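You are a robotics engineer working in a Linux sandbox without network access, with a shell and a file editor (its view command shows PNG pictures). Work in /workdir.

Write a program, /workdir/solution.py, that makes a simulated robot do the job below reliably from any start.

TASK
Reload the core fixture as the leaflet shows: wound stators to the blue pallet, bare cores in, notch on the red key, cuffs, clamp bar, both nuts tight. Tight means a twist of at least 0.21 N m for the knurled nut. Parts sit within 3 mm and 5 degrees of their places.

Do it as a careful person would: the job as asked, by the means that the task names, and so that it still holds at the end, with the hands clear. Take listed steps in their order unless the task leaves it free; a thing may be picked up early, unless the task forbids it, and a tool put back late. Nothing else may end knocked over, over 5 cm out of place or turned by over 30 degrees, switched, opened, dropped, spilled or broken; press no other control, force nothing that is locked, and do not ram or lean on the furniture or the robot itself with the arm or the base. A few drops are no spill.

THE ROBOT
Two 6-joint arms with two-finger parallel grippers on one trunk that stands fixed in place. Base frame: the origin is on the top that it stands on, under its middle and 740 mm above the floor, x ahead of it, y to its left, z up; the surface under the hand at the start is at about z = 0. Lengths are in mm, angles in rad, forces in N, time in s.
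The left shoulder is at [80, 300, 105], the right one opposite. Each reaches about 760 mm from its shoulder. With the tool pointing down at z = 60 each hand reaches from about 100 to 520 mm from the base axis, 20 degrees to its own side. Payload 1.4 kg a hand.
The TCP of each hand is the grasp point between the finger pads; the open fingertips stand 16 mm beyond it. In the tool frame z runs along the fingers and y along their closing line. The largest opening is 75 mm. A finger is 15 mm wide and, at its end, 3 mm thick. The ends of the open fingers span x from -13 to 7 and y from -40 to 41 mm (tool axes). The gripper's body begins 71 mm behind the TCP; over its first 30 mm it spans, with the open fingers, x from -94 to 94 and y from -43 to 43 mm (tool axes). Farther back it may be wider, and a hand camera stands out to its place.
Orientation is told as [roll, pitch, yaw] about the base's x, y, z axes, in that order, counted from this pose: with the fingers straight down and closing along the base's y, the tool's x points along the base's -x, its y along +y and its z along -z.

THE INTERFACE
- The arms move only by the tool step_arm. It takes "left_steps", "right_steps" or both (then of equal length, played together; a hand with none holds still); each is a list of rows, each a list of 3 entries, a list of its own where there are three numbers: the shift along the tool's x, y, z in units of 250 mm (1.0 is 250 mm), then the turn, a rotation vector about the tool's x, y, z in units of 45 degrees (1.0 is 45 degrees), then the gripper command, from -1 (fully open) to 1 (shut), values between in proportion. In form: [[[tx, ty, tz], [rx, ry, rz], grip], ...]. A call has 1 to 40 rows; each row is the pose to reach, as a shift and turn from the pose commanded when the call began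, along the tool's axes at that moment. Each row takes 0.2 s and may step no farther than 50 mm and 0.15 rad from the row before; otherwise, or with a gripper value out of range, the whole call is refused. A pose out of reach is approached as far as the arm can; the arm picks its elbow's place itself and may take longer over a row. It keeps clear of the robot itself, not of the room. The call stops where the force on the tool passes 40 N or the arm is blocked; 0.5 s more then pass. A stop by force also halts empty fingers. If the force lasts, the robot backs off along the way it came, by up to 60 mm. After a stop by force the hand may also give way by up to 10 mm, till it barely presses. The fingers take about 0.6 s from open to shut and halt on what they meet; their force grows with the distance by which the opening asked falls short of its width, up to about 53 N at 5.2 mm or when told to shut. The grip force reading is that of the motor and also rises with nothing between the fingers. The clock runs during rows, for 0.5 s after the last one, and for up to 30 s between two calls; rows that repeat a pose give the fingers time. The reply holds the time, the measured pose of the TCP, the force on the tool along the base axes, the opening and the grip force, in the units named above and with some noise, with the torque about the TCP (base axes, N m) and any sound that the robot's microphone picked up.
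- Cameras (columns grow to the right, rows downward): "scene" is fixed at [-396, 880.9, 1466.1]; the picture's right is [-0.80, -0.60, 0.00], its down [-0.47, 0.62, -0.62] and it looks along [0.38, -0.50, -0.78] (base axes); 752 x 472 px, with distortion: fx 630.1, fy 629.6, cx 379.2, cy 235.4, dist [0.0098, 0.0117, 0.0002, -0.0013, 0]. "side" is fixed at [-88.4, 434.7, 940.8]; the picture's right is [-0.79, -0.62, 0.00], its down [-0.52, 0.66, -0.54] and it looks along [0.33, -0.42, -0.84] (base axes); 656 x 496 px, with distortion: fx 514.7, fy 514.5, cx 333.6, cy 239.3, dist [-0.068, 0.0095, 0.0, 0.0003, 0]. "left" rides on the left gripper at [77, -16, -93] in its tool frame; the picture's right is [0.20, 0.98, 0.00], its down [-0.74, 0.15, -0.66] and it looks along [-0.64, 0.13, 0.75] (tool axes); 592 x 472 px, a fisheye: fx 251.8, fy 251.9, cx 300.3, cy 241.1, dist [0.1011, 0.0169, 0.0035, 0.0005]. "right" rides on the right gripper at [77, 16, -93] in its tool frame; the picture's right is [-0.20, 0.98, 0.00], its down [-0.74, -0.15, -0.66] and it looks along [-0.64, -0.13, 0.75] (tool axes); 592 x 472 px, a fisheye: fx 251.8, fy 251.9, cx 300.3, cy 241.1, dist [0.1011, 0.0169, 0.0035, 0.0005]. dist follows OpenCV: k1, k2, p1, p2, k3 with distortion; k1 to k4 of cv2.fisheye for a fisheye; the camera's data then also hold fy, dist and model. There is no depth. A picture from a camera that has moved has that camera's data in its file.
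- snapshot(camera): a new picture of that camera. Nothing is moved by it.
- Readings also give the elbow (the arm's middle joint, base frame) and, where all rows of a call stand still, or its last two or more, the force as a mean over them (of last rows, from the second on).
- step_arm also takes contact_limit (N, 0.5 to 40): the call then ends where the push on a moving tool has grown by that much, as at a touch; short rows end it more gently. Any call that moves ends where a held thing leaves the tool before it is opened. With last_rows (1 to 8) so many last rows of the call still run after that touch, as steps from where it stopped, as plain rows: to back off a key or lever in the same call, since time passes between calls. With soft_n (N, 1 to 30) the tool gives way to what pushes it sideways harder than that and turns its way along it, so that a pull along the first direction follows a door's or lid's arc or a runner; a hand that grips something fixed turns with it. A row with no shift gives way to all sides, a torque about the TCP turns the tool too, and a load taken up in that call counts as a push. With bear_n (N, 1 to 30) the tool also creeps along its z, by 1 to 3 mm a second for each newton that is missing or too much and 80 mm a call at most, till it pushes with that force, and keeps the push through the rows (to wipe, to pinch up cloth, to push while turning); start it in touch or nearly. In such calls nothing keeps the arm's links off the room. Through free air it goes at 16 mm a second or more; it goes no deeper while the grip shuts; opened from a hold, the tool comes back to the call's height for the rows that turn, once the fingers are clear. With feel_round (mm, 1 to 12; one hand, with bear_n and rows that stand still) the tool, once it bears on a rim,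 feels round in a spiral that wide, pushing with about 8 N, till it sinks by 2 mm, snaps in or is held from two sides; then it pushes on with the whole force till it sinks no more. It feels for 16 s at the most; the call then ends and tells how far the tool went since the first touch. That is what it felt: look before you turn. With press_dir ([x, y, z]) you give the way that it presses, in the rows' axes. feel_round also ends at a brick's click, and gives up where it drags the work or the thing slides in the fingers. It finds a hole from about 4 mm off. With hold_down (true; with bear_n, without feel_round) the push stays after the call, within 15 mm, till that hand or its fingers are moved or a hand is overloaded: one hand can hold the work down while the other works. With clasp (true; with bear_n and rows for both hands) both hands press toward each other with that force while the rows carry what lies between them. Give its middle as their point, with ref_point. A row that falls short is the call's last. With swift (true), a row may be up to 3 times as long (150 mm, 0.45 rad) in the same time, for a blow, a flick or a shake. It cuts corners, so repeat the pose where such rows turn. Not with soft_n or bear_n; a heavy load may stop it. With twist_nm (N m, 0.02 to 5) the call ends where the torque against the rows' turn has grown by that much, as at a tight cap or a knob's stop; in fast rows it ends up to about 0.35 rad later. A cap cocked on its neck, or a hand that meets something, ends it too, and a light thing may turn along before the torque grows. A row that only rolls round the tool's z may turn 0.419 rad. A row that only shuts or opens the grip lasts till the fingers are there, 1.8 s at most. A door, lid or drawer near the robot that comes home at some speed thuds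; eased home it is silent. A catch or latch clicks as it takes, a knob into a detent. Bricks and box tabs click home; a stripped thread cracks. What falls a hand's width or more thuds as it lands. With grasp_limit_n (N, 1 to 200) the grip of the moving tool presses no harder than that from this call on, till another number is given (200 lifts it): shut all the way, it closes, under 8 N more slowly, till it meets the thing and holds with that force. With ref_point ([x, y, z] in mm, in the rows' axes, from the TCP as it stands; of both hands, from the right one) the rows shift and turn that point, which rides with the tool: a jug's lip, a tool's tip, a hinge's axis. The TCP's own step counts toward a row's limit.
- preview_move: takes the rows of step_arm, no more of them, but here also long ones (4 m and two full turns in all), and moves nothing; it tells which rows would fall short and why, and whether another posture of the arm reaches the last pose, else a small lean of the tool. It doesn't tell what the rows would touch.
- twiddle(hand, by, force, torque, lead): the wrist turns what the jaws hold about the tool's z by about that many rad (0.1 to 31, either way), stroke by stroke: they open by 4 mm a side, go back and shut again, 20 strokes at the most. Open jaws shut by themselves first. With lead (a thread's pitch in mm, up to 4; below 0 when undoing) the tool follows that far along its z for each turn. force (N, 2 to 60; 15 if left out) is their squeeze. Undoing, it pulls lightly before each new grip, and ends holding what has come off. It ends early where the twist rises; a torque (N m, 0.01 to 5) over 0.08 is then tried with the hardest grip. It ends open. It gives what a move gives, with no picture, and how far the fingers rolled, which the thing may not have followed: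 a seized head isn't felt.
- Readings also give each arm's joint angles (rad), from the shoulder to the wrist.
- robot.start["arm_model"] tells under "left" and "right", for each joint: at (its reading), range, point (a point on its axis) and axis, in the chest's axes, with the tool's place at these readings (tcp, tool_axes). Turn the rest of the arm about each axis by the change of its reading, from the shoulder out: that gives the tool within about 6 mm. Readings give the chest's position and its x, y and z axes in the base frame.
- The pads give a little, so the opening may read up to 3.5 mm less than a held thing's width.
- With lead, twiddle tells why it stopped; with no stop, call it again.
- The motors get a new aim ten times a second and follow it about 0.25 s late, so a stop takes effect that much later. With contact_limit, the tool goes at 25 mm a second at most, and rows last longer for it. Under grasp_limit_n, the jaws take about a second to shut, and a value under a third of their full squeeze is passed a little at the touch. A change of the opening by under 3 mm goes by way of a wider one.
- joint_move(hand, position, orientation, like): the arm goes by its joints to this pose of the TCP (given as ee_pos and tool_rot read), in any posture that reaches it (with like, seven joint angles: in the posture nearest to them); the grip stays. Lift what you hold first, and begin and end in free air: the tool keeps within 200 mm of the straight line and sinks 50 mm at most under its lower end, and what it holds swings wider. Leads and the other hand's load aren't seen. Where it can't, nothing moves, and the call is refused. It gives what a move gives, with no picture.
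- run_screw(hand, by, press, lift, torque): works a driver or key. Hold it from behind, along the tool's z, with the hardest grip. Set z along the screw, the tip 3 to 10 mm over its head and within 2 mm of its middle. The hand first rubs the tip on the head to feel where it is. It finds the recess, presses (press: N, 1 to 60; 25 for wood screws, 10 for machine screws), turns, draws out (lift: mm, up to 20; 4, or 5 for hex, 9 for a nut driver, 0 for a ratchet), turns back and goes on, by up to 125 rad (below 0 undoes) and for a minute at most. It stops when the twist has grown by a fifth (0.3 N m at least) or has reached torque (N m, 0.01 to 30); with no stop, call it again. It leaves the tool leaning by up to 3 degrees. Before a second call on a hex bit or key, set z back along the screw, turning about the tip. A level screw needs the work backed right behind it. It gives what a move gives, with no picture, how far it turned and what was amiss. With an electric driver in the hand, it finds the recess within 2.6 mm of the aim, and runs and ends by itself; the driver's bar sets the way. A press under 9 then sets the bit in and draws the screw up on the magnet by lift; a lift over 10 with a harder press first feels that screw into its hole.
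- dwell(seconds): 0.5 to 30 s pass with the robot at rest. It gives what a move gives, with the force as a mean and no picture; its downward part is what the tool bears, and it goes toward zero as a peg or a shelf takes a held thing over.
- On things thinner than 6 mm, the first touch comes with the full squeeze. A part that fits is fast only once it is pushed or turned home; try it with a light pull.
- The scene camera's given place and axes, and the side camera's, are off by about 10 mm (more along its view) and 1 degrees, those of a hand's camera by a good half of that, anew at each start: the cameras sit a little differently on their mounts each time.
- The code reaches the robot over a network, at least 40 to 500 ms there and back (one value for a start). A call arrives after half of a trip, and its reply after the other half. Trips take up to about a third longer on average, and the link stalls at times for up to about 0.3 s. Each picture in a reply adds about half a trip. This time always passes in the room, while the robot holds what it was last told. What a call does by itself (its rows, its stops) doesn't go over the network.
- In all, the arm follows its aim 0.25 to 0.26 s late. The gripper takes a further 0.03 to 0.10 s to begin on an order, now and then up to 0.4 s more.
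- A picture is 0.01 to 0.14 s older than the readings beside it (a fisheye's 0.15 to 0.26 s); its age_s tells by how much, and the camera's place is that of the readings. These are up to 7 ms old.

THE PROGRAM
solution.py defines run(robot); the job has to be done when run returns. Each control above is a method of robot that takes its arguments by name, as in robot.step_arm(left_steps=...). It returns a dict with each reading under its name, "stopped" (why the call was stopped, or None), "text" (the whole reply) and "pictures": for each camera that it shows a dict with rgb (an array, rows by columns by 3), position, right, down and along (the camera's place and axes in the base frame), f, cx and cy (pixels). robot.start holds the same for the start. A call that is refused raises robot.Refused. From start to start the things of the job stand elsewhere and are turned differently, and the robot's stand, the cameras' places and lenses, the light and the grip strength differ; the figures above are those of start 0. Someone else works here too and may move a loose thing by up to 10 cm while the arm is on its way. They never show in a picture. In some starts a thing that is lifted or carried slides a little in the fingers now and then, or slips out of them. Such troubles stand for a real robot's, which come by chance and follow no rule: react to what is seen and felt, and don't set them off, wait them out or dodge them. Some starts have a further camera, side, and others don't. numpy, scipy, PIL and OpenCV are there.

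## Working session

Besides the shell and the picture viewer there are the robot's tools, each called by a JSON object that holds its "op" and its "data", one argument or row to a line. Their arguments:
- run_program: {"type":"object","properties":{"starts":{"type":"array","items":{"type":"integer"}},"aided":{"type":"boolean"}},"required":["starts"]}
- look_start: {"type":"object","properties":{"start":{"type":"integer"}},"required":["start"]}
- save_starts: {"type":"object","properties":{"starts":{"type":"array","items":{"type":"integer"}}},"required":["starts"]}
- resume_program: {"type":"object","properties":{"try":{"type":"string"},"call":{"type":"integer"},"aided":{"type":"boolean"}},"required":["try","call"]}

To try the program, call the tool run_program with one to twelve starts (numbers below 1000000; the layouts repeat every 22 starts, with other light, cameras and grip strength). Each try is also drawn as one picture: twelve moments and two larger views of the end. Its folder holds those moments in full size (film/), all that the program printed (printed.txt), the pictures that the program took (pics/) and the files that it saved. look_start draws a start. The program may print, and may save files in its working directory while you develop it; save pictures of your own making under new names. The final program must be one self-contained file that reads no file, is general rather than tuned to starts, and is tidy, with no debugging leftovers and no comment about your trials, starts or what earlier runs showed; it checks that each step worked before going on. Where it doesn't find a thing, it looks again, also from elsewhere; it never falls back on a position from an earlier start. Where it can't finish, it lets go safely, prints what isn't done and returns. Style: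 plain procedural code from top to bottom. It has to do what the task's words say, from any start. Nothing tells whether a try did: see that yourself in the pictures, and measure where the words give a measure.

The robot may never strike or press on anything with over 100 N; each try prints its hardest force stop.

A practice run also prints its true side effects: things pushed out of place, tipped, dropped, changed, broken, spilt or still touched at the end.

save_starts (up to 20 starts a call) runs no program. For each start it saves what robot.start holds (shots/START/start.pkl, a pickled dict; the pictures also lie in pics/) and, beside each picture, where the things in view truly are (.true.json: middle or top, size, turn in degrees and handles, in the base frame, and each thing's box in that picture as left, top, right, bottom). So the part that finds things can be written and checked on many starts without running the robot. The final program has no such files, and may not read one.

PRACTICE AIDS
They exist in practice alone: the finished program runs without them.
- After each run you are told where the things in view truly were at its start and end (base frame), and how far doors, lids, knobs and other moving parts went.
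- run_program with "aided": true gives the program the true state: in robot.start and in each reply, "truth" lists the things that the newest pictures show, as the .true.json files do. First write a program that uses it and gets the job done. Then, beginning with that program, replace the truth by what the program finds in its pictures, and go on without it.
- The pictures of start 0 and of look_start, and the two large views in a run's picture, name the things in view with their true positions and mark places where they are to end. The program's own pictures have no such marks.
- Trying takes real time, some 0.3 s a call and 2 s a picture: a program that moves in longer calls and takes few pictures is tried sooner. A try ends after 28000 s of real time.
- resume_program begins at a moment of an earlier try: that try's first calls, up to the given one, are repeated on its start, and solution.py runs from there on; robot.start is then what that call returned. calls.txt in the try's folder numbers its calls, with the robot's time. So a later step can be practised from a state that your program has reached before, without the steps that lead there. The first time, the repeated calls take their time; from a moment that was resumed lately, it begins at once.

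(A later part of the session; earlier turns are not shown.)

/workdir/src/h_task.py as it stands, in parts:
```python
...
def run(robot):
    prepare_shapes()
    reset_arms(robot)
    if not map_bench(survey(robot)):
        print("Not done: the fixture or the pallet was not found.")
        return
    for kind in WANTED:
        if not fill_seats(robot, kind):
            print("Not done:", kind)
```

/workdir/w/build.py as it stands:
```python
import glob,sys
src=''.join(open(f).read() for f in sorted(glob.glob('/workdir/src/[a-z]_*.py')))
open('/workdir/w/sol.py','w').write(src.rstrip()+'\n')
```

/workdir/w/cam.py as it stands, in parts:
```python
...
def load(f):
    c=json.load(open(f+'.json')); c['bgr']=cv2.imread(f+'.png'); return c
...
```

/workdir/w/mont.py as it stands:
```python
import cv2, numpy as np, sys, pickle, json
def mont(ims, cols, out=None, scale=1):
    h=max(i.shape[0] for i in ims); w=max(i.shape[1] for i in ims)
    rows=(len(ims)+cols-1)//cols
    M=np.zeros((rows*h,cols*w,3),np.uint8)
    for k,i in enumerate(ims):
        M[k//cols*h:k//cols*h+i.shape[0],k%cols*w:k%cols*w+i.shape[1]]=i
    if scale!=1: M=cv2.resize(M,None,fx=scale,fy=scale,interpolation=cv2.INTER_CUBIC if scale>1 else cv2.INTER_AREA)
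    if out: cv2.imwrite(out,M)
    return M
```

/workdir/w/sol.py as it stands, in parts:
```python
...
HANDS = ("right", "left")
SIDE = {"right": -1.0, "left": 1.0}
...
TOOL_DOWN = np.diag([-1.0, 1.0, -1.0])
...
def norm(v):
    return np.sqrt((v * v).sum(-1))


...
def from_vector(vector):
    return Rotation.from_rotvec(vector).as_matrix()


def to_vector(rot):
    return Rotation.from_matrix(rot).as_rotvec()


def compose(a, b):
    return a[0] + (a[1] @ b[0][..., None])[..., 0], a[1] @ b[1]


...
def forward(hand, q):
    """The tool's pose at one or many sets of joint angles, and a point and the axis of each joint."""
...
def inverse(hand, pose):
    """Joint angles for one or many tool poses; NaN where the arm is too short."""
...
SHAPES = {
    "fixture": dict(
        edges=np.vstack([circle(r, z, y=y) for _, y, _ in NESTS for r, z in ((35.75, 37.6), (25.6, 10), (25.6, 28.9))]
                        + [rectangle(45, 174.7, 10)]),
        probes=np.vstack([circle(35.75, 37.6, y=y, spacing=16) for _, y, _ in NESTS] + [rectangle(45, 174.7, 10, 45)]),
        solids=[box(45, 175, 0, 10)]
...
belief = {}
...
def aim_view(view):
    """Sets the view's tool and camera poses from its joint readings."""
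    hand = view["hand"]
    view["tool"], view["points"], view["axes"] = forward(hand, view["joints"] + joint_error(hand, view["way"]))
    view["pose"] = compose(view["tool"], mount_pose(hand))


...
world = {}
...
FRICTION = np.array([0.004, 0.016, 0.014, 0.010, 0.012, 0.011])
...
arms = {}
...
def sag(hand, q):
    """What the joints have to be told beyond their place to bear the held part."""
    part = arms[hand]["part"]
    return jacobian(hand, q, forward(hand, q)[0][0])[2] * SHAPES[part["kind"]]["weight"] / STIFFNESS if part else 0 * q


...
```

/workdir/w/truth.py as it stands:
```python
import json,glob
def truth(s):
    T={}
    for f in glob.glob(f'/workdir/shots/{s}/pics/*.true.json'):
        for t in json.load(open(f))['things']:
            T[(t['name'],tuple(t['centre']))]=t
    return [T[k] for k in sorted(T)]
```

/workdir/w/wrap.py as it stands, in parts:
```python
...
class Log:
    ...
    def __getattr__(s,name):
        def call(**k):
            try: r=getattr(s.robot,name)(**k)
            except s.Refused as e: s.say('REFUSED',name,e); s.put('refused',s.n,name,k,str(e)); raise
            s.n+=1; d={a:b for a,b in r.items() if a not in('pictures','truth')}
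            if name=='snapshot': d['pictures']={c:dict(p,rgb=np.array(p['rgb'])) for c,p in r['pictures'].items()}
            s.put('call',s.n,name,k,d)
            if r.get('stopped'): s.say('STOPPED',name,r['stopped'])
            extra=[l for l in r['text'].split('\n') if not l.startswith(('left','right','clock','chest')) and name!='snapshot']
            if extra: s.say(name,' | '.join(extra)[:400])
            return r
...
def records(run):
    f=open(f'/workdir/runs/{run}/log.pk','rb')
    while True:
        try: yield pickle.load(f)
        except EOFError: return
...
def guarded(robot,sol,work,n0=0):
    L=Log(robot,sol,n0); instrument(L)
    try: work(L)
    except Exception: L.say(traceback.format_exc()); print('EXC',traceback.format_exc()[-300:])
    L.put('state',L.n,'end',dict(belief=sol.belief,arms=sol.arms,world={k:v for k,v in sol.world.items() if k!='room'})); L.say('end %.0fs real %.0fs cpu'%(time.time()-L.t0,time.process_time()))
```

{"op": "run_program", "data": {
  "starts": [21,0]
}}

```text
start 21: the program ran to its end; ended at 0 s after 0 calls; force stops 0; side effects: none; picture: runs/011_start21/film.png
truly, at the start (base frame, mm): small wound stator middle [321.0, -347.0, 25.0], turned -136.0 degrees; small bare core middle [526.0, 127.0, 13.0], turned -55.0 degrees; nylon cuff middle [123.0, -123.0, 9.0], turned 170.0 degrees; small wound stator middle [437.0, 84.0, 25.0], turned 76.0 degrees; small bare core middle [327.0, -53.0, 13.0], turned 120.0 degrees; nylon cuff middle [342.0, -135.0, 9.0], turned -85.0 degrees; small wound stator middle [154.0, -25.0, 25.0], turned -172.0 degrees; small bare core middle [246.0, 92.0, 17.0], turned -80.0 degrees; nylon cuff middle [342.0, -223.0, 9.0], turned 119.0 degrees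; small wound stator middle [402.0, -496.0, 25.0], turned 138.0 degrees; small bare core middle [68.0, 147.0, 13.0], turned 32.0 degrees; nylon cuff middle [372.0, -266.0, 9.0], turned -77.0 degrees; clamp bar middle [426.0, -136.0, 16.0], turned -90.0 degrees; knurled nut middle [185.0, -332.0, 9.0], turned 38.0 degrees; knurled nut middle [416.0, -417.0, 9.0], turned -156.0 degrees; mandrel nut middle [390.0, 345.0, 12.0], turned -90.0 degrees
truly, at the end (base frame, mm): small wound stator middle [321.0, -347.0, 25.0], turned -136.0 degrees; small bare core middle [526.0, 127.0, 13.0], turned -55.0 degrees; nylon cuff middle [123.0, -123.0, 9.0], turned 170.0 degrees; small wound stator middle [437.0, 84.0, 25.0], turned 76.0 degrees; small bare core middle [327.0, -53.0, 13.0], turned 120.0 degrees; nylon cuff middle [342.0, -135.0, 9.0], turned -85.0 degrees; small wound stator middle [154.0, -25.0, 25.0], turned -172.0 degrees; small bare core middle [246.0, 92.0, 17.0], turned -80.0 degrees; nylon cuff middle [342.0, -223.0, 9.0], turned 119.0 degrees; small wound stator middle [402.0, -496.0, 25.0], turned 138.0 degrees; small bare core middle [68.0, 147.0, 13.0], turned 32.0 degrees; nylon cuff middle [372.0, -266.0, 9.0], turned -77.0 degrees; clamp bar middle [426.0, -136.0, 16.0], turned -90.0 degrees; knurled nut middle [185.0, -332.0, 9.0], turned 38.0 degrees; knurled nut middle [416.0, -417.0, 9.0], turned -156.0 degrees; mandrel nut middle [390.0, 345.0, 12.0], turned -90.0 degrees
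EXC oint_error(hand, arms[hand]["way"])
                                  ~~~~~~~~~~~^^^^^^^^^^^^^^^^^^^^^^^^^
  File "/workdir/w/sol.py", line 432, in joint_error
    offset, play, passing = belief["mean"][ARM_INDEX[hand]:][:18].reshape(3, 6)
                            ~~~~~~^^^^^^^^
KeyError: 'mean'

start 0: the program ran to its end; ended at 0 s after 0 calls; force stops 0; side effects: none; picture: runs/011_start0/film.png
truly, at the start (base frame, mm): small wound stator middle [166.0, -111.0, 25.0], turned 169.0 degrees; small bare core middle [286.0, 208.0, 17.0], turned -22.0 degrees; nylon cuff middle [326.0, 52.0, 9.0], turned -103.0 degrees; small wound stator middle [342.0, -258.0, 29.0], turned 70.0 degrees; small bare core middle [95.0, 128.0, 13.0], turned -107.0 degrees; nylon cuff middle [334.0, -27.0, 9.0], turned 13.0 degrees; small wound stator middle [466.0, -348.0, 25.0], turned 11.0 degrees; small bare core middle [474.0, 251.0, 13.0], turned -158.0 degrees; nylon cuff middle [345.0, -202.0, 9.0], turned 145.0 degrees; small wound stator middle [350.0, -143.0, 25.0], turned -112.0 degrees; small bare core middle [189.0, 341.0, 13.0], turned 109.0 degrees; nylon cuff middle [151.0, -11.0, 9.0], turned -58.0 degrees; clamp bar middle [431.0, -88.0, 16.0], turned -88.0 degrees; knurled nut middle [189.0, -289.0, 9.0], turned 167.0 degrees; knurled nut middle [512.0, -359.0, 9.0], turned 128.0 degrees; mandrel nut middle [390.0, 445.0, 12.0], turned -90.0 degrees
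truly, at the end (base frame, mm): small wound stator middle [166.0, -111.0, 25.0], turned 169.0 degrees; small bare core middle [286.0, 208.0, 17.0], turned -22.0 degrees; nylon cuff middle [326.0, 52.0, 9.0], turned -103.0 degrees; small wound stator middle [342.0, -258.0, 29.0], turned 70.0 degrees; small bare core middle [95.0, 128.0, 13.0], turned -107.0 degrees; nylon cuff middle [334.0, -27.0, 9.0], turned 13.0 degrees; small wound stator middle [466.0, -348.0, 25.0], turned 11.0 degrees; small bare core middle [474.0, 251.0, 13.0], turned -158.0 degrees; nylon cuff middle [345.0, -202.0, 9.0], turned 145.0 degrees; small wound stator middle [350.0, -143.0, 25.0], turned -112.0 degrees; small bare core middle [189.0, 341.0, 13.0], turned 109.0 degrees; nylon cuff middle [151.0, -11.0, 9.0], turned -58.0 degrees; clamp bar middle [431.0, -88.0, 16.0], turned -88.0 degrees; knurled nut middle [189.0, -289.0, 9.0], turned 167.0 degrees; knurled nut middle [512.0, -359.0, 9.0], turned 128.0 degrees; mandrel nut middle [390.0, 445.0, 12.0], turned -90.0 degrees
EXC oint_error(hand, arms[hand]["way"])
                                  ~~~~~~~~~~~^^^^^^^^^^^^^^^^^^^^^^^^^
  File "/workdir/w/sol.py", line 432, in joint_error
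    offset, play, passing = belief["mean"][ARM_INDEX[hand]:][:18].reshape(3, 6)
                            ~~~~~~^^^^^^^^
KeyError: 'mean'
```

```bash
cd /workdir; sed -i 's/^    reset_arms(robot)$/    reset_belief()\n    reset_arms(robot)/' src/h_task.py; cd w; cat > fake.py <<'E'
from dev import *
import wrap, os
class Fake:
    class Refused(Exception): pass
    def __init__(s):
        s.p={h:(np.array([398.,295*SIDE[h],118]),TOOL_DOWN.copy()) for h in HANDS}; s.w={h:75. for h in HANDS}; s.start=s.r(); s.rows=0
    def r(s):
        d=dict(stopped=None,text='',pictures={},clock=0)
        for h in HANDS:
            q=inverse(h,s.p[h])-(FRICTION*arms[h]['way']+sag(h,inverse(h,s.p[h])) if arms else 0); p=forward(h,q)[0]
            d.update({h+'_ee_pos':p[0].tolist(),h+'_tool_rot':Rotation.from_matrix(p[1]@TOOL_DOWN).as_euler('xyz').tolist(),h+'_gripper_width':s.w[h],h+'_contact_force':[0,0,0],h+'_wrist_torque':[0,0,0]})
        return d
    def step_arm(s,**k):
        for h in HANDS:
            R=k.get(h+'_steps')
            if not R: continue
            assert len(R)<=40; last=(np.zeros(3),np.eye(3)); s.rows+=len(R)
            for t,r,g in R:
                n=(np.array(t)*250,from_vector(np.array(r)*np.pi/4)); assert norm(n[0]-last[0])<50 and norm(to_vector(n[1]@last[1].T))<.15 and abs(g)<=1; last=n
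            s.p[h]=compose(s.p[h],last); s.w[h]=max((1-g)*37.5,SHAPES[s.L.plan['part']['kind']]['width']-1.5 if hasattr(s.L,'plan') and g==1 else 0)
        return s.r()
    def joint_move(s,hand,position,orientation): s.p[hand]=(np.array(position),Rotation.from_euler('xyz',orientation).as_matrix()@TOOL_DOWN); return s.r()
    def twiddle(s,**k): return dict(s.r(),text='twist rose')
    def snapshot(s,camera): return dict(stopped=None,text='',pictures={camera:PIC})
PIC=[d for d in pickle.load(open('/workdir/runs/007_start112/log.pkl','rb')) if d['kind']=='snap' and d['h']=='right'][2]['pictures']['right']
def fmap(views):
    b,w=pickle.load(open(f'/workdir/w/map{sys.argv[1]}.pkl','rb')); belief.update(b); world.update(w); return True
def floc(view,*a,**k): aim_view(view); view['fit']=(0,0,0); return 0
sol.map_bench=fmap; sol.localise=floc; sol.track_part=lambda kind,pose,*a,**k:(pose,.9)
os.makedirs('/tmp/fk',exist_ok=True); os.chdir('/tmp/fk'); F=Fake()
def work(L): F.L=L; sol.run(L)
wrap.guarded(F,sol,work); print(F.rows,'rows')
E
python fake.py 115; head -40 /tmp/fk/trace.txt; tail -3 /tmp/fk/trace.txt
```

```text
Not done: nut
1647 rows
[1] step_arm 
[2] joint_move 
[3] step_arm 
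[4] step_arm 
[5] joint_move 
[6] step_arm 
[7] step_arm 
[9] step_arm 
[11] step_arm 
[13] step_arm 
[15] step_arm 
[17] step_arm 
[19] step_arm 
[21] step_arm 
[23] step_arm 
[24] step_arm 
[26] step_arm 
[28] step_arm 
[30] step_arm 
[32] step_arm 
[34] step_arm 
[36] step_arm 
[38] step_arm 
[40] step_arm 
[40] map True 2s stator[317.  55.  33.]0.61; stator[330. 310.  28.]0.56; stator[178. 422.  23.]0.49; stator[ 428. -211.   24.]0.41; core[139. 182.  13.]0.67; core[299. 457.  18.]0.55; core[447. 254.   9.]0.54; core[441. 422.  11.]0.50; cuff[361.  88.   8.]0.75; cuff[315. -37.   9.]0.71; cuff[ 72. -77.   9.]0.70; cuff[ 339. -125.    7.]0.65; bar[439.  12.   1.]0.74; nut[ 514. -269.    8.]0.61; nut[ 361. -298.    8.]0.60
[40] plan stator [ 428.1 -211.3   24.3] t0 y-40 right c5 seat ('stator', 0) th0.0 
[41] step_arm 
[42]  find True s0.90 d [0. 0. 0.] r [0. 0. 0.] t0 loc[0 0 0]
[42] plan stator [ 428.1 -211.3   24.3] t0 y-40 right c0 seat ('stator', 0) th0.0 
[43] step_arm 
[44] step_arm 
[44]  shut at [-0. -0. -0.]
[45] step_arm 
[45]  width 54.5
[46] step_arm 
[46]    move [118.2  92.1  31.6] r[-0.   0.4 51.4] F [0 0 0] w54.5
[47] step_arm 
[47]    move [-0.6 -0.2 40. ] r[-0.1  0.2 -0. ] F [0 0 0] w54.5
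[48]  hold True s0.90 d [0. 0. 0.] r [0. 0. 0.] loc[0 0 0] now [-0.6 -0.2 40. ] r[-0.1  0.2 -0. ]
[49] step_arm 
[292] step_arm 
[292]    move [-0.1 -0.2 -3. ] r[-0.  0. -0.] F [0 0 0] w26.5
[292] end 56s real 63s cpu
```

```bash
cd /workdir; sed -i "s/if not l.startswith(('left','right','clock','chest'))/if l and not l.startswith(('left','right','clock','chest'))/" w/wrap.py; cd w; python build.py
```

```text
(no output)
```

{"op": "run_program", "data": {
  "starts": [21,0]
}}

```text
start 21: the program ran to its end; ended at 614 s after 348 calls; force stops 0; side effects: none; picture: runs/012_start21/film.png
truly, at the start (base frame, mm): small wound stator middle [321.0, -347.0, 25.0], turned -136.0 degrees; small bare core middle [526.0, 127.0, 13.0], turned -55.0 degrees; nylon cuff middle [123.0, -123.0, 9.0], turned 170.0 degrees; small wound stator middle [437.0, 84.0, 25.0], turned 76.0 degrees; small bare core middle [327.0, -53.0, 13.0], turned 120.0 degrees; nylon cuff middle [342.0, -135.0, 9.0], turned -85.0 degrees; small wound stator middle [154.0, -25.0, 25.0], turned -172.0 degrees; small bare core middle [246.0, 92.0, 17.0], turned -80.0 degrees; nylon cuff middle [342.0, -223.0, 9.0], turned 119.0 degrees; small wound stator middle [402.0, -496.0, 25.0], turned 138.0 degrees; small bare core middle [68.0, 147.0, 13.0], turned 32.0 degrees; nylon cuff middle [372.0, -266.0, 9.0], turned -77.0 degrees; clamp bar middle [426.0, -136.0, 16.0], turned -90.0 degrees; knurled nut middle [185.0, -332.0, 9.0], turned 38.0 degrees; knurled nut middle [416.0, -417.0, 9.0], turned -156.0 degrees; mandrel nut middle [390.0, 345.0, 12.0], turned -90.0 degrees
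truly, at the end (base frame, mm): small wound stator middle [239.0, -491.0, 42.0], turned 131.0 degrees; small bare core middle [526.0, 127.0, 13.0], turned -55.0 degrees; nylon cuff middle [123.0, -123.0, 9.0], turned 170.0 degrees; small wound stator middle [315.0, -495.0, 41.0], turned -125.0 degrees; small bare core middle [245.0, -54.0, 43.0], turned -90.0 degrees; nylon cuff middle [245.0, -54.0, 58.0], turned -9.0 degrees; small wound stator middle [241.0, -416.0, 35.0], turned 59.0 degrees; small bare core middle [245.0, -222.0, 43.0], turned -90.0 degrees; nylon cuff middle [245.0, -222.0, 58.0], turned 81.0 degrees; small wound stator middle [402.0, -496.0, 25.0], turned 138.0 degrees; small bare core middle [68.0, 147.0, 13.0], turned 32.0 degrees; nylon cuff middle [244.0, -305.0, 31.0], turned -157.0 degrees; clamp bar middle [244.0, -179.0, 82.0], turned -90.0 degrees; knurled nut middle [185.0, -332.0, 9.0], turned 38.0 degrees; knurled nut middle [416.0, -417.0, 9.0], turned -156.0 degrees; red pole middle [239.0, 497.0, 25.0], turned 180.0 degrees
Not done: stator
Not done: core
Not done: cuff
Not done: nut

start 0: the program ran to its end; ended at 619 s after 312 calls; force stops 0; side effects: none; picture: runs/012_start0/film.png
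truly, at the start (base frame, mm): small wound stator middle [166.0, -111.0, 25.0], turned 169.0 degrees; small bare core middle [286.0, 208.0, 17.0], turned -22.0 degrees; nylon cuff middle [326.0, 52.0, 9.0], turned -103.0 degrees; small wound stator middle [342.0, -258.0, 29.0], turned 70.0 degrees; small bare core middle [95.0, 128.0, 13.0], turned -107.0 degrees; nylon cuff middle [334.0, -27.0, 9.0], turned 13.0 degrees; small wound stator middle [466.0, -348.0, 25.0], turned 11.0 degrees; small bare core middle [474.0, 251.0, 13.0], turned -158.0 degrees; nylon cuff middle [345.0, -202.0, 9.0], turned 145.0 degrees; small wound stator middle [350.0, -143.0, 25.0], turned -112.0 degrees; small bare core middle [189.0, 341.0, 13.0], turned 109.0 degrees; nylon cuff middle [151.0, -11.0, 9.0], turned -58.0 degrees; clamp bar middle [431.0, -88.0, 16.0], turned -88.0 degrees; knurled nut middle [189.0, -289.0, 9.0], turned 167.0 degrees; knurled nut middle [512.0, -359.0, 9.0], turned 128.0 degrees; mandrel nut middle [390.0, 445.0, 12.0], turned -90.0 degrees
truly, at the end (base frame, mm): small wound stator middle [244.0, -317.0, 42.0], turned 50.0 degrees; small bare core middle [245.0, 46.0, 43.0], turned -91.0 degrees; nylon cuff middle [245.0, 46.0, 58.0], turned 172.0 degrees; small wound stator middle [318.0, -316.0, 35.0], turned 37.0 degrees; small bare core middle [95.0, 128.0, 13.0], turned -107.0 degrees; nylon cuff middle [244.0, -208.0, 31.0], turned -29.0 degrees; small wound stator middle [319.0, -393.0, 35.0], turned -134.0 degrees; small bare core middle [244.0, -121.0, 46.0], turned -92.0 degrees; nylon cuff middle [245.0, -38.0, 58.0], turned -119.0 degrees; small wound stator middle [244.0, -396.0, 42.0], turned -147.0 degrees; small bare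 core middle [245.0, -38.0, 43.0], turned -90.0 degrees; nylon cuff middle [241.0, -118.0, 60.0], turned -63.0 degrees; clamp bar middle [244.0, -79.0, 92.0], turned -91.0 degrees; knurled nut middle [189.0, -289.0, 9.0], turned 167.0 degrees; knurled nut middle [512.0, -359.0, 9.0], turned 128.0 degrees; blue pole middle [239.0, 473.0, 25.0], turned 180.0 degrees
Not done: core
Not done: nut
```

```bash
cd /workdir; cut -c1-420 runs/012_start0/trace.txt | head -120
```

```text
[40] map True 114s stator[ 343. -143.   26.]0.61; stator[ 335. -257.   30.]0.59; stator[ 158. -112.   23.]0.53; stator[ 460. -346.   27.]0.41; core[ 87. 127.  12.]0.67; core[178. 342.  11.]0.59; core[277. 209.  13.]0.55; core[464. 253.   8.]0.45; cuff[ 338. -202.    8.]0.78; cuff[326. -27.   8.]0.76; cuff[318.  53.   8.]0.76; cuff[143. -12.   8.]0.62; bar[423. -87.  -1.]0.86; nut[ 183. -290.    9.]0.73; nut[ 506. -35
[40] plan stator [ 335.  -257.3   30.5] t15 y134 right c3 seat ('stator', 1) th0.0 
[42]  find True s0.59 d [ 1.   0.5 -2.9] r [ 2.5  0.1 -0. ] t12 loc[468. 326.   6.]
[42] plan stator [ 336.1 -256.8   27.6] t12 y134 right c-0 seat ('stator', 1) th0.0 
[44]  shut at [-1.4 -1.6 -0.4]
[45]  width 55.5
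[46]    move [21.3 68.3 29.2] r[-11.2   4.7  32.4] F [ 1.4 -0.7 -4.9] w55.5
[47]    move [ 0.6  0.7 37.7] r[ 0.1 -0.  -0.2] F [ 0.  -0.4 -1.5] w55.5
[48]  hold True s0.58 d [-0.9 -0.2 -0.1] r [ 0.8 -1.   0. ] loc[310. 200.   4.] now [ 1.7 -0.8 38.9] r[-1.  -0.6 -0.7]
[49]    move [-0.7  0.9 13.2] r[-0.   0.1  0.1] F [ 0.1  0.8 -2.4] w55.5
[50]  hold True s0.63 d [-1.  -0.2 -0.7] r [-0.3 -0.6 -0. ] loc[292. 190.   1.] now [-0.4  1.1 13.8] r[ 1.2 -0.1  0.1]
[51]    move [ 2.5  0.7 13.6] r[ 1.  -0.7  0.1] F [ 1.2  0.5 -3.3] w55.5
[52]    move [ 1.3 -0.2 13.7] r[ 0.6 -0.4  0.3] F [ 0.4  0.5 -2.5] w55.5
[53]    move [ 1.1  0.3 12.1] r[0.8 0.  0.2] F [-3.7 -0.2  3.8] w55.5
[54]    move [ 0.4 -0.5  1.1] r[ 0.4  0.1 -0.2] F [ 2.3 -1.9  5.7] w55.4
[57]  find True s0.61 d [ 0.8 -0.6  0.9] r [-0.5 -3.8 -0. ] t4 loc[351. 236.   2.]
[57] plan stator [ 158.2 -112.1   22.8] t0 y150 right c3 seat ('stator', 3) th0.2 
[59]  find True s0.43 d [ 1.8  3.5 -1.6] r [-1.2 -0.8  0. ] t1 loc[374. 202.   6.]
[59] plan stator [ 159.9 -108.6   21.2] t1 y150 right c-1 seat ('stator', 3) th0.2 
[62]  shut at [-0.6 -0.3  0.6]
[63]  width 55.4
[65]    move [-3.3 -1.2 40.2] r[-0.2  0.1  0. ] F [ 2.6  0.9 -0.2] w55.4
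[66]  hold True s0.68 d [ 0.7 -0.1 -5. ] r [-1.3 -3.   0.2] loc[290. 179.   1.] now [-3.6  0.5 45.6] r[-0.3 -3.6  0.2]
[67]    move [-2.9 -0.4 13.6] r[ 0.   0.6 -0.1] F [-0.1  0.1  3.4] w55.4
[68]  hold True s0.70 d [ 0.6 -0.2 -4.6] r [-1.7 -2.7  0.3] loc[286. 179.   2.] now [-2.1 -0.4 13.7] r[ 0.5  0.5 -0.1]
[69]    move [-1.8 -0.3 14. ] r[ 0.6  0.5 -0.1] F [0.4 0.5 1.2] w55.4
[70]    move [-1.8 -0.4 14. ] r[ 0.5  0.6 -0.1] F [ 0.1  0.9 -1.6] w55.4
[71]    move [-1.6 -0.7 14.1] r[ 0.4  0.5 -0.1] F [ 0.   0.9 -1.8] w55.4
[72]    move [-1.6 -0.8 14.1] r[ 0.5  0.4 -0.1] F [ 0.6  1.2 -0.3] w55.4
[73]    move [-1.5 -0.8 14.1] r[ 0.5  0.4 -0.1] F [ 0.  -0.1 -1.2] w55.4
[74]    move [-1.2 -1.1 12.5] r[ 0.5  2.3 -0.1] F [-1.9 -0.2  6.7] w55.8
[75]    move [-0.9 -0.1 12.2] r[-0.2 -1.1 -0. ] F [ 0.2 -0.5 14.6] w55.8
[78]  find True s0.70 d [ 4.2 -1.2  9.1] r [ 3.3 16.3  1.2] t17 loc[382. 229.   1.]
[78] plan stator [ 343.3 -142.5   25.8] t0 y-64 right c4 seat ('stator', 2) th0.1 
[80]  find True s0.53 d [-0.7  1.3 -1.3] r [ 0.4  2.1 -0. ] t2 loc[324. 237.   2.]
[80] plan stator [ 342.6 -141.2   24.6] t2 y-64 right c-1 seat ('stator', 2) th0.1 
[82]  shut at [-2.2  1.  -0.9]
[83]  width 55.5
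[85]    move [-3.2 -0.9 37.5] r[0.1 0.9 0.2] F [-0.7  0.1 -1.8] w55.5
[86]  hold True s0.72 d [-1.5 -0.4 -0.1] r [-0.9 -1.2  0.1] loc[176. 109.   1.] now [-1.6 -2.9 38.5] r[-0.3 -0.8  0.2]
[87]    move [-2.9  0.5 14.1] r[ 0.1  0.8 -0.1] F [-1.3 -0.2  2.6] w55.5
[88]  hold True s0.73 d [-1.5 -0.5 -0.1] r [-0.5 -1.   0.1] loc[144.  92.   1.] now [-2.7  0.9 14.2] r[0.2 1.2 0. ]
[89]    move [-3.   0.5 14.2] r[ 0.2  1.1 -0.1] F [ 0.   0.6 -1.2] w55.5
[90]    move [-3.1  0.1 14.2] r[ 0.   1.  -0.1] F [-0.4  0.1 -1.6] w55.5
[91]    move [-2.9 -0.2 14.1] r[ 0.   1.  -0.2] F [ 0.5 -0.7 -0.9] w55.5
[92]    move [-2.6 -0.1 14.3] r[ 0.   1.  -0.1] F [-0.6 -0.5 -1.7] w55.5
[93]    move [-2.5 -0.1 14.3] r[ 0.   1.  -0.1] F [ 0.3 -0.5 -0.5] w55.5
[94]    move [-2.6 -0.6 12.9] r[ 0.6  2.3 -0. ] F [-1.9 -0.1  5.9] w55.5
[95]    move [-2.2 -0.3 13. ] r[-0.9 -0.5  0.1] F [ 1.7 -2.4 13.5] w55.5
[98]  find True s0.79 d [ 3.6 -2.8  8.5] r [ 6.3 15.3 -0.5] t17 loc[181. 108.   4.]
[98] plan stator [ 459.6 -346.    26.7] t0 y-15 right c4 seat ('stator', 0) th0.1 
[100]  find True s0.67 d [ 0.5  1.8 -4.9] r [-0.7  0.6 -0. ] t1 loc[281. 176.   3.]
[100] plan stator [ 460.2 -344.2   21.9] t1 y-15 right c2 seat ('stator', 0) th0.0 
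[102]  shut at [ 0.1 -0.7 -0.4]
[103]  width 55.3
[105]    move [-1.5  1.5 37.1] r[ 0.3  0.3 -0.3] F [-1.7  0.4 -2.5] w55.3
[106]  hold True s0.65 d [ 0.2 -0.4 -1.9] r [-0.8  0.4  0. ] loc[113.  42.   1.] now [-3.2  2.2 39.4] r[ 1.2  0.1 -0.3]
[107]    move [-2.6 -0.3 13.4] r[-0.1  0.5 -0.1] F [-0.2 -1.2  2.4] w55.3
[108]  hold True s0.69 d [ 0.3 -0.3 -2. ] r [-1.2  0.1  0. ] loc[93. 37.  1.] now [-3.  -0.2 12.8] r[ 0.   0.2 -0.1]
[109]    move [-3.  -1.1 13.2] r[-0.1  0.2 -0.2] F [ 1.7  0.5 -0.4] w55.3
[110]    move [-3.  -1.2 13.1] r[-0.1  0.2 -0.2] F [-0.5 -0.8 -1.6] w55.3
[111]    move [ 0.3 -0.9 13. ] r[ 0.1 -0.6 -0.2] F [-0.5 -1.1 -2.4] w55.3
[112]    move [-0.1 -1.4 13. ] r[ 0.1 -0.6 -0.3] F [ 1.  -0.6 -1.3] w55.3
[113]    move [-0.  -1.  12.9] r[ 0.1 -0.6 -0.3] F [-1.8  0.7 -2.1] w55.3
[114]    move [-1.8 -0.3  5.2] r[ 0.7  1.1 -0.2] F [-2.   0.3 -2.1] w55.3
[115]    move [-0.9 -0.1  1.7] r[ 0.2 -0.3 -0.2] F [ 1.8 -4.4  3.3] w55.3
[118]  find True s0.70 d [-1.4  0.2  1.6] r [-2.4 -0.3 -0. ] t2 loc[96. 50.  1.]
[118] plan core [276.9 208.6  13.3] t0 y68 left c6 seat ('core', 3) th0.0 
[121]  find True s0.55 d [-0.1 -0.2  1.4] r [-0.1  1.2  0.1] t1 loc[261. 176.   0.]
[121] plan core [276.8 208.4  14.6] t1 y68 left c1 seat ('core', 3) th0.0 
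[123]  shut at [-1.6  1.3 -1.6]
[124]  width 55.4
[126]    move [ 0.3 -0.8 40.6] r[ 0.   0.1 -0.1] F [-2.6  3.5 -4.9] w55.4
[127]  hold True s0.44 d [-0.6  0.3 -2. ] r [-0.5  0.1  0. ] loc[314. 170.   3.] now [ 1.3 -1.2 40.7] r[ 0.3 -0.4  0. ]
[128]    move [-2.1 -0.9 13.7] r[-0.2  0.1 -0.3] F [-0.5  0.6 -1.3] w55.4
[129]  hold True s0.41 d [ 0.3  0.2 -2.5] r [-1.3  1.4 -0.5] loc[261. 131.   4.] now [-2.1 -0.1 13.6] r[ 1.3 -0.7  0.1]
[130]    move [-0.8 -1.5 13.8] r[ 0.9 -1.   0.1] F [ 0.4  0.  -2.8] w55.4
[131]    move [-0.  -1.1 13.8] r[ 1.  -1.3  0.3] F [-0.2  0.9 -3. ] w55.4
[132]    move [-1.2 -0.3  7.1] r[ 2.1 -0.5  0.1] F [-1.   1.6 -1.5] w55.4
[133]    move [-0.4 -1.4  0.7] r[-0.5 -0.3 -0.1] F [ 1.1 -4.2  1.7] w55.2
[136]  find True s0.46 d [ 0.3 -3.6 -3.2] r [-2.1 -0.4 -0.3] t2 loc[459. 265.   2.]
[136] plan core [178.  341.8  11.1] t0 y-160 left c6 seat ('core', 2) th0.0 
[138]  find True s0.50 d [-2.4  1.9 -1.2] r [1.3 1.4 0.1] t2 loc[0. 0. 0.]
[138] plan core [175.6 343.7   9.9] t2 y-160 left c2 seat ('core', 2) th0.0 
[142]  shut at [-0.6 -2.2 -0.7]
[143]  width 55.4
[145]    move [-4.6  0.5 38.3] r[-0.1  0.6 -0.7] F [-0.1  0.  -1.2] w55.4
[146]  hold True s0.51 d [-0.3  0.2 -0.9] r [-0.5  0.9 -0.2] loc[247. 158.   5.] now [-5.9  0.7 36.4] r[ 0.9 -0.  -0.8]
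[147]    move [-1.1 -0.5 14.2] r[-0.3  0.3 -0.2] F [-0.6 -1.1 -2. ] w55.4
[148]  hold True s0.51 d [-0.1  0.2 -1.2] r [-0.   0.8  0.1] loc[217. 138.   5.] now [ 0.9  0.9 14.2] r[-0.1  0.6 -0.3]
[149]    move [ 0.  -1.7 13.7] r[-0.7  0.9 -0.3] F [-0.4  0.2 -2.9] w55.4
[150]    move [ 0.2 -2.  13.9] r[-0.6  0.7 -0.3] F [ 0.9 -1.  -1.5] w55.4
[151]    move [-0.5 -0.6 13.9] r[-0.3  0.8 -0.3] F [-0.4  0.  -3.2] w55.4
[152]    move [ 0.1 -1.1 14. ] r[-0.4  0.5 -0.4] F [-1.3  4.  -3.5] w55.4
[153]    move [-0.3 -1.1 14. ] r[-0.4  0.6  0.1] F [-0.7  0.8 -3.6] w55.4
[154]    move [-0.7  0.   6.7] r[0.7 1.  0.1] F [-1.1  3.3 -3.2] w55.4
[155]    move [-0.5 -0.6 -0.4] r[-0.3  0.2  0.2] F [ 1.5 -5.5  1.5] w55.4
[158]  find True s0.44 d [ 0.2 -0.1 -0.8] r [-1.7 -0.5  0.1] t2 loc[315. 209.   4.]
[158] plan core [ 86.6 127.4  11.9] t0 y-17 right c6 seat ('core', 0) th0.0 
[161]  find False s0.35 d [0. 0. 0.] r [0. 0. 0.] t0 loc[61. 35.  3.]
[161] plan core [463.9 253.    8. ] t0 y-67 left c7 seat ('core', 1) th0.0 
[165]  find True s0.54 d [-0.6  1.2  0.5] r [0.4 1.1 0. ] t1 loc[0. 0. 0.]
[165] plan core [463.3 254.2   8.5] t1 y-67 left c2 seat ('core', 1) th0.0 
[167]  shut at [-0.1  1.6  1.1]
[168]  width 55.3
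[170]    move [-3.4 -1.8 35.9] r[-1.   0.1 -0.2] F [-1.4  2.2 -3. ] w55.3
[171]  hold True s0.48 d [-0.6  0.4  1.8] r [ 0.4  0.1 -0.6] loc[359. 206.   7.] now [-4.  -0.7 31.6] r[-0.9 -0.2  0.1]
[172]    move [-3.5  1.1 12.9] r[ 0.1  0.4 -0.2] F [ 1.3 -4.2 -1. ] w55.3
[173]  hold True s0.49 d [-0.5  0.3  1.6] r [ 0.7  0.2 -0.4] loc[333. 237.   5.] now [-3.8  1.3 12.2] r[ 0.   0.1 -0.5]
[174]    move [ 0.4 -1.5 11.5] r[-0.4 -1.1 -0.2] F [ 0.5 -1.5 -2.1] w55.3
[175]    move [-0.1 -1.5 11.5] r[-0.4 -1.1 -0.4] F [ 0.7 -2.1 -2.4] w55.3
[176]    move [ 0.7 -1.1 11.3] r[-0.2 -1.4  0. ] F [ 1.3 -3.1 -1.3] w55.3
[177]    move [ 0.4 -1.3 11.3] r[-0.3 -1.3  0.1] F [ 1.5 -2.4 -1.3] w55.3
[178]    move [ 0.2 -1.2 11.3] r[-0.2 -1.2  0. ] F [ 0.3 -1.2 -2.3] w55.3
[179]    move [ 0.4 -1.4  8.8] r[-0.  -1.2  0.1] F [-2.1  4.9 -3.1] w55.3
[180]    move [ 0.7 -1.4  6. ] r[-1.3  0.1  0.1] F [-0.4 -0.1  3.5] w55.3
[183]  find True s0.49 d [-1.7  0.5  4.1] r [-13.8  -9.3  -0.4] t17 loc[380. 283.   2.]
[183] plan cuff [143.5 -11.6   8.4] t0 y-15 right c2 seat ('cuff', 1) th0.0 
[186]  find True s0.51 d [-0.1  1.5  0. ] r [ 1.8 -0.6 -0. ] t2 loc[121.  73.   3.]
[186] plan cuff [143.4 -10.1   8.4] t2 y-15 right c-4 seat ('cuff', 1) th0.0 
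```

View /workdir/runs/012_start0/film.png

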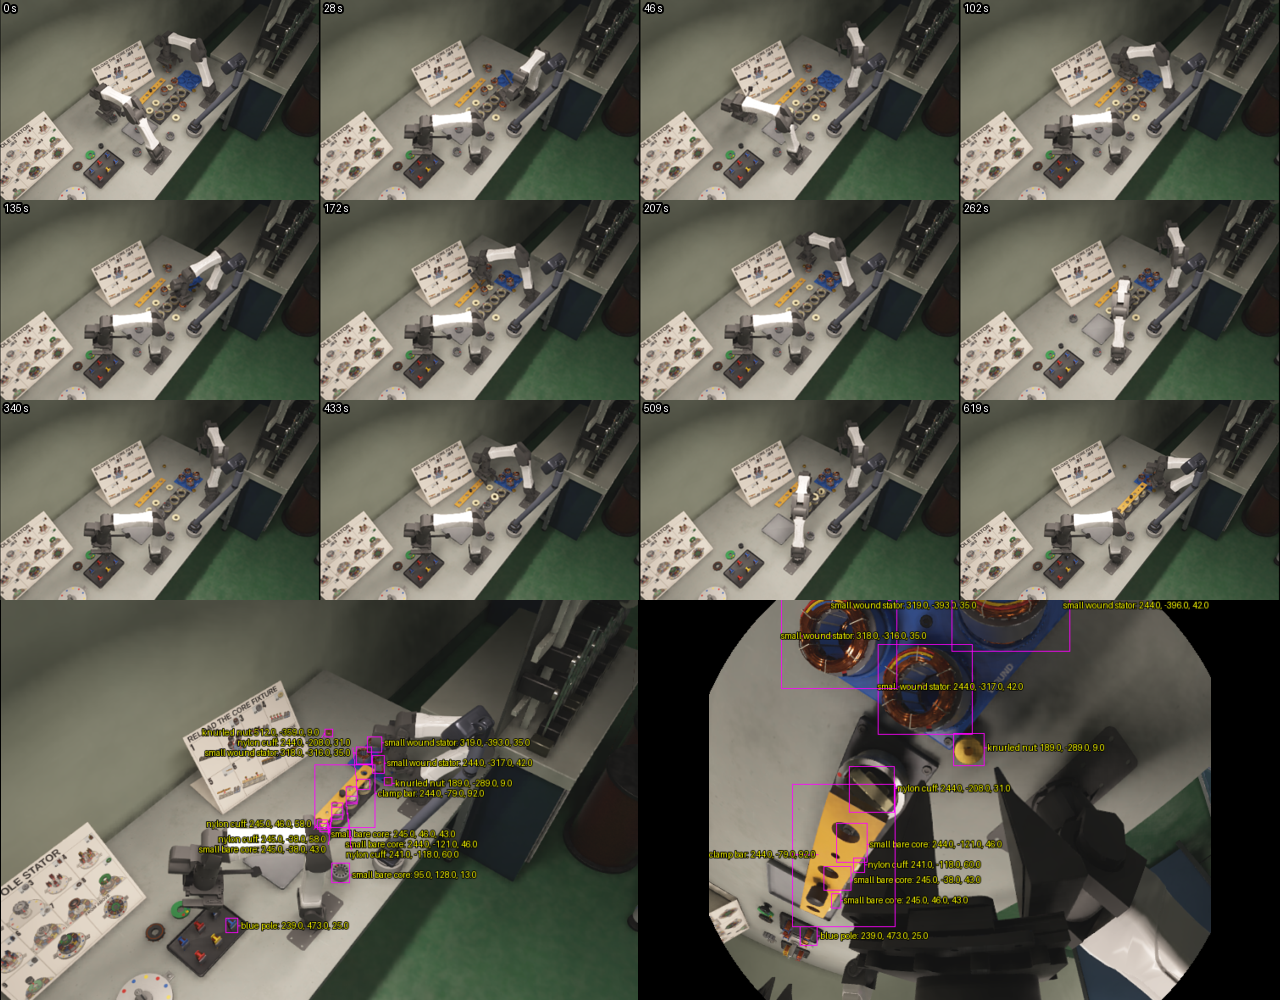

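```bash
cd /workdir/w; cat > t13.py <<'E'
from dev import *
from wrap import records
np.set_printoptions(precision=0)
for run in sys.argv[1:2]:
  for r in records(run):
    if r[0]=='cmd' and int(sys.argv[2])<=r[1]<=int(sys.argv[3]):
        _,n,h,(a0,q0),aims,q,way,kind,ok=r
        print(n,h[0],kind,'ask',np.round((aims[-1]-q0)*1e3).astype(int),'moved',np.round((q-q0)*1e3).astype(int),'lag',np.round((aims[-1]-q)*1e3).astype(int),'way',np.round(way).astype(int))
E
python t13.py 012_start0 47 116; python t13.py 012_start0 170 180
```

```text
47 r stator ask [-418 -186  169  -51 -209  166] moved [-412 -191  168  -60 -194  161] lag [ -5   6   1   9 -15   5] way [-1  1  1 -1 -1  1]
49 r stator ask [-10  37  81 -87 -33 -30] moved [ -3  28  77 -89 -16 -19] lag [ -7   8   5   2 -18 -11] way [-1  1  1 -1 -1 -1]
51 r stator ask [ 0 -7 -6 -5 12  0] moved [  1  -1  -1 -11   5   1] lag [-1 -7 -6  5  7 -1] way [-1  1  1 -1  1 -1]
52 r stator ask [ 0 -8 -6 21 12  0] moved [ 2 -1  0  3  9  0] lag [-2 -7 -7 19  3  0] way [-1  1  1  0  1 -1]
53 r stator ask [ 0 41 -6  9 -4  0] moved [ 0  9 -3  2 -3  1] lag [ 0 31 -4  7 -2 -1] way [-1  1  1  0  1 -1]
54 r stator ask [ 16  19  57 -60  22  24] moved [  6   9  35 -43   7   9] lag [  9  10  22 -17  15  14] way [ 1  1  1 -1  1  1]
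55 r None ask [  9  10  22 -17  15  14] moved [-2  0 -2  3 -2  0] lag [ 11  10  24 -20  17  14] way [ 1  1  1 -1  1  1]
56 r None ask [   3  -55 -170  205   12   10] moved [  -1  -39 -151  192    5    2] lag [  4 -16 -19  13   7   9] way [ 1 -1 -1  1  1  1]
58 r None ask [1233 -346  353 -207  -70 -688] moved [1235 -353  347 -198  -56 -671] lag [ -1   7   6  -9 -14 -16] way [ 1  0  1 -1 -1 -1]
60 r None ask [  28   52   10  -36  -26 -164] moved [  22   45    0  -26  -16 -153] lag [  6   7  10 -10 -10 -11] way [ 1  1  1 -1 -1 -1]
61 r None ask [   1   52  150 -191   -6  -13] moved [  -1   37  143 -181    0   -8] lag [  2  15   7 -10  -6  -5] way [ 1  1  1 -1 -1 -1]
62 r None ask [  0 -24   0   0   0   0] moved [  0 -10  -1  -2   2   1] lag [  0 -14   1   2  -2  -1] way [ 1 -1  1 -1 -1 -1]
63 r None ask [  0 -14   1   2  -2  -1] moved [-2  0  0  1 -2  1] lag [  1 -14   1   1   0  -3] way [ 1 -1  1 -1 -1 -1]
64 r stator ask [   8  -65 -152  182   -4   -1] moved [   1  -39 -129  176   -1   -4] lag [  6 -26 -24   6  -3   3] way [ 1 -1 -1  1 -1  0]
65 r stator ask [-1240  -202    81    75   159   858] moved [-1241  -192    81    93   150   840] lag [  2  -9   0 -18   9  18] way [-1 -1  1 -1  1  1]
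67 r stator ask [   5  113   69 -111   14   13] moved [  1 101  65 -95   4   3] lag [  3  12   4 -16  10  10] way [ 0  1  1 -1  1  1]
69 r stator ask [  0  -5  -7 -23 -14   0] moved [ 0  0 -2  1 -3  1] lag [  0  -5  -6 -23 -11  -1] way [ 0  1  1 -1  0  1]
70 r stator ask [  0  -5  -7 -24  -1   0] moved [ 1  1 -1  0  2  1] lag [ -1  -6  -7 -25  -3  -1] way [ 0  1  1 -1  0  1]
71 r stator ask [  0  -5  -7 -26 -15   0] moved [-1  0  0  0 -2 -1] lag [  1  -5  -7 -25 -13   1] way [ 0  1  1 -1 -1  1]
72 r stator ask [  0  -5  -7 -27 -16   0] moved [-1 -2  1 -1 -2 -1] lag [  1  -3  -9 -26 -15   1] way [ 0  1  1 -1 -1  1]
73 r stator ask [  0  -5  -8 -29 -18   0] moved [0 0 0 0 0 0] lag [  0  -5  -7 -29 -18   0] way [ 0  1  1 -1 -1  1]
74 r stator ask [ 0 62 -8  2 -1  0] moved [  1  38 -18  12   3   1] lag [ -1  24  10 -11  -4  -1] way [ 0  1  1 -1 -1  1]
75 r stator ask [  19  -42   83 -102   12   18] moved [ 15 -63  41 -36  11   9] lag [  3  21  42 -66   2   9] way [ 1 -1  1 -1  0  1]
76 r None ask [  3  21  42 -66   2   9] moved [-3 -2 -3  5  0 -1] lag [  6  23  45 -71   2  10] way [ 1 -1  1 -1  0  1]
77 r None ask [  10  -37 -200  216    8   16] moved [   3  -25 -185  205    1    7] lag [  7 -12 -15  12   7   9] way [ 1 -1 -1  1  1  1]
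79 r None ask [ 558  636 -536  -34  -42  289] moved [ 553  622 -518  -32  -36  273] lag [  5  13 -17  -1  -6  16] way [ 1  1 -1 -1 -1  1]
81 r None ask [-20  46 -21   2 -33  -8] moved [-17  25   0   0 -22  -1] lag [ -3  21 -21   2 -11  -7] way [-1  1 -1  0 -1  0]
82 r None ask [  -1   55  133 -166   -7  -17] moved [   3   35  129 -159    0   -7] lag [ -4  20   4  -7  -7 -10] way [-1  1  1 -1 -1 -1]
83 r None ask [ -4  20   4  -7  -7 -10] moved [ 0  0  0 -3 -4  0] lag [ -4  20   4  -4  -3 -10] way [-1  1  1 -1 -1 -1]
84 r stator ask [  -4  -59 -139  167  -14  -11] moved [  -3  -22 -115  151   -2   -4] lag [ -1 -37 -25  16 -13  -7] way [-1 -1 -1  1 -1 -1]
85 r stator ask [-981 -496  478  -34   14 -362] moved [-982 -497  476  -27   10 -359] lag [ 1  2  2 -7  4 -3] way [-1  1  1 -1  1 -1]
87 r stator ask [ 26  45  80 -95  13  32] moved [ 22  37  71 -79   9  23] lag [  4   8   9 -16   5   9] way [ 1  1  1 -1  1  1]
89 r stator ask [  0  -6  -7 -21  -2   0] moved [-4 -2  1 -1 -2 -2] lag [  4  -4  -8 -19   0   1] way [ 1  1  1 -1  1  1]
90 r stator ask [  0  -6  -7 -23 -17   0] moved [ 0 -1  1 -1 -2  0] lag [  0  -4  -8 -22 -16   0] way [ 1  1  1 -1  0  1]
91 r stator ask [  0  -6  -7 -25 -22   0] moved [-1  1  0 -1 -2  1] lag [  1  -6  -7 -24 -20  -1] way [ 1  1  1 -1 -1  1]
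92 r stator ask [  0  -6  -7 -26 -25   0] moved [ 1  1 -1  1  0 -1] lag [ -1  -6  -6 -26 -25   1] way [ 1  1  1 -1 -1  1]
93 r stator ask [  0  -6  -7 -27 -26   0] moved [0 0 0 0 0 0] lag [  0  -6  -7 -27 -26   0] way [ 1  1  1 -1 -1  1]
94 r stator ask [ 0 55 -7  5 -2  0] moved [  0  29 -16  12   2  -1] lag [ 0 26  9 -6 -4  1] way [ 1  1  1 -1 -1  1]
95 r stator ask [   2  -38   83 -104  -25    7] moved [  1 -59  42 -40  -2  -1] lag [  1  21  40 -64 -23   8] way [ 1 -1  1 -1 -1  1]
96 r None ask [  1  21  40 -64 -23   8] moved [-1  1 -3  4  4  1] lag [  2  20  44 -68 -27   6] way [ 1 -1  1 -1 -1  1]
97 r None ask [   9  -42 -195  216  -11   15] moved [   2  -28 -181  204  -12    3] lag [  7 -14 -13  11   1  12] way [ 1 -1 -1  1 -1  1]
99 r None ask [  474   735  -761   144  -145 -2066] moved [  468   711  -737   128  -137 -2052] lag [  6  24 -24  16  -8 -13] way [ 1  1 -1  1 -1 -1]
101 r None ask [ 65  27  64 -68 129  68] moved [ 59   7  62 -62 111  54] lag [ 5 20  2 -6 18 14] way [ 1  1  1 -1  1  1]
102 r None ask [   5   43  135 -162   18   14] moved [   1   21  132 -161    7    6] lag [ 4 22  3 -1 12  8] way [ 1  1  1 -1  1  1]
103 r None ask [ 4 22  3 -1 12  8] moved [-1  1 -1  0  0 -1] lag [ 4 21  5 -2 12  9] way [ 1  1  1 -1  1  1]
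104 r stator ask [   4  -51 -147  158   23   11] moved [   0   -6 -123  150    1    2] lag [  4 -46 -24   8  22  10] way [ 1 -1 -1  1  1  1]
105 r stator ask [-433 -359  426  -79  -34 2106] moved [-429 -366  430  -85  -20 2100] lag [ -5   8  -5   6 -15   6] way [-1  1  1 -1 -1  1]
107 r stator ask [  18   34   78 -105   30   13] moved [  12   25   75 -102   27    4] lag [ 6  9  3 -4  3 10] way [ 1  1  1 -1  1  1]
109 r stator ask [  0  -8  -7 -14 -22   0] moved [-2  0 -1  1 -3  0] lag [  2  -7  -5 -15 -19   0] way [ 1  1  1 -1 -1  1]
110 r stator ask [  0  -8  -7 -15 -27   0] moved [0 0 0 0 0 0] lag [  0  -8  -7 -15 -27   0] way [ 1  1  1 -1 -1  1]
111 r stator ask [  0  -8  -7 -17 -29   0] moved [  0  -1   0 -11  -8   0] lag [  0  -7  -6  -6 -21   0] way [ 1  1  1 -1 -1  1]
112 r stator ask [  0  -8  -7   8 -19   0] moved [-3  1 -1  2 -1 -2] lag [  3  -9  -6   6 -18   1] way [ 1  1  1 -1 -1  1]
113 r stator ask [  0  -8  -7  -3 -24   0] moved [1 0 1 0 0 1] lag [ -1  -8  -7  -3 -24  -1] way [ 1  1  1 -1 -1  1]
114 r stator ask [ 0 35 -7  8 -4  0] moved [ 1 31  0  0  2  0] lag [-1  5 -7  9 -7  0] way [ 1  1  1 -1 -1  1]
115 r stator ask [ 10 -23  45 -53   1  14] moved [  1 -18  32 -39   1   1] lag [  9  -5  14 -14   1  13] way [ 1 -1  1 -1  0  1]
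116 r None ask [  9  -5  14 -14   1  13] moved [-2  2 -1  2  1  0] lag [ 11  -7  15 -16   0  13] way [ 1 -1  1 -1  0  1]
170 l core ask [ 930  -41  -60   53  -34 2122] moved [ 931  -39  -56   58  -21 2114] lag [ -1  -2  -4  -5 -13   9] way [ 1  1  1 -1 -1  1]
172 l core ask [-13   1  37 -49  -1 -22] moved [ -6  14  48 -43   2 -11] lag [ -7 -13 -11  -6  -3 -11] way [-1  0  1 -1  0 -1]
174 l core ask [  0 -14  -9 -25  15  19] moved [  1  -1   2 -18  17   7] lag [ -1 -13 -10  -7  -1  12] way [-1  0  1 -1  1  1]
175 l core ask [  0 -14  -9   6  -9   1] moved [ 1  0  1  0  0 -1] lag [ -1 -14  -9   6  -9   2] way [-1  0  1  0  1  1]
176 l core ask [  0 -14  -9   7   5  16] moved [ 1 -1  1  0  6  7] lag [ -1 -13 -10   8  -1   9] way [-1  0  1  1  1  1]
177 l core ask [  0 -14  -9   9  -9   1] moved [ 0 -1  2 -2 -2  1] lag [  0 -13 -11  10  -7   0] way [-1  0  1  1  1  1]
178 l core ask [  0 -14  -9   4  -9   1] moved [ 0  2 -4  3 -1 -1] lag [  0 -17  -5   1  -8   2] way [-1  0  1  1  1  1]
179 l core ask [ 0 14 -9 -7 -9  1] moved [ 0  7  0 -2  1  1] lag [ 0  7 -9 -5 -9  0] way [-1  1  1  1  1  1]
180 l core ask [-12   8  47 -47 -43 -21] moved [-13 -14  40 -36 -33 -14] lag [  1  21   7 -11 -11  -8] way [-1  1  1 -1 -1 -1]
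```

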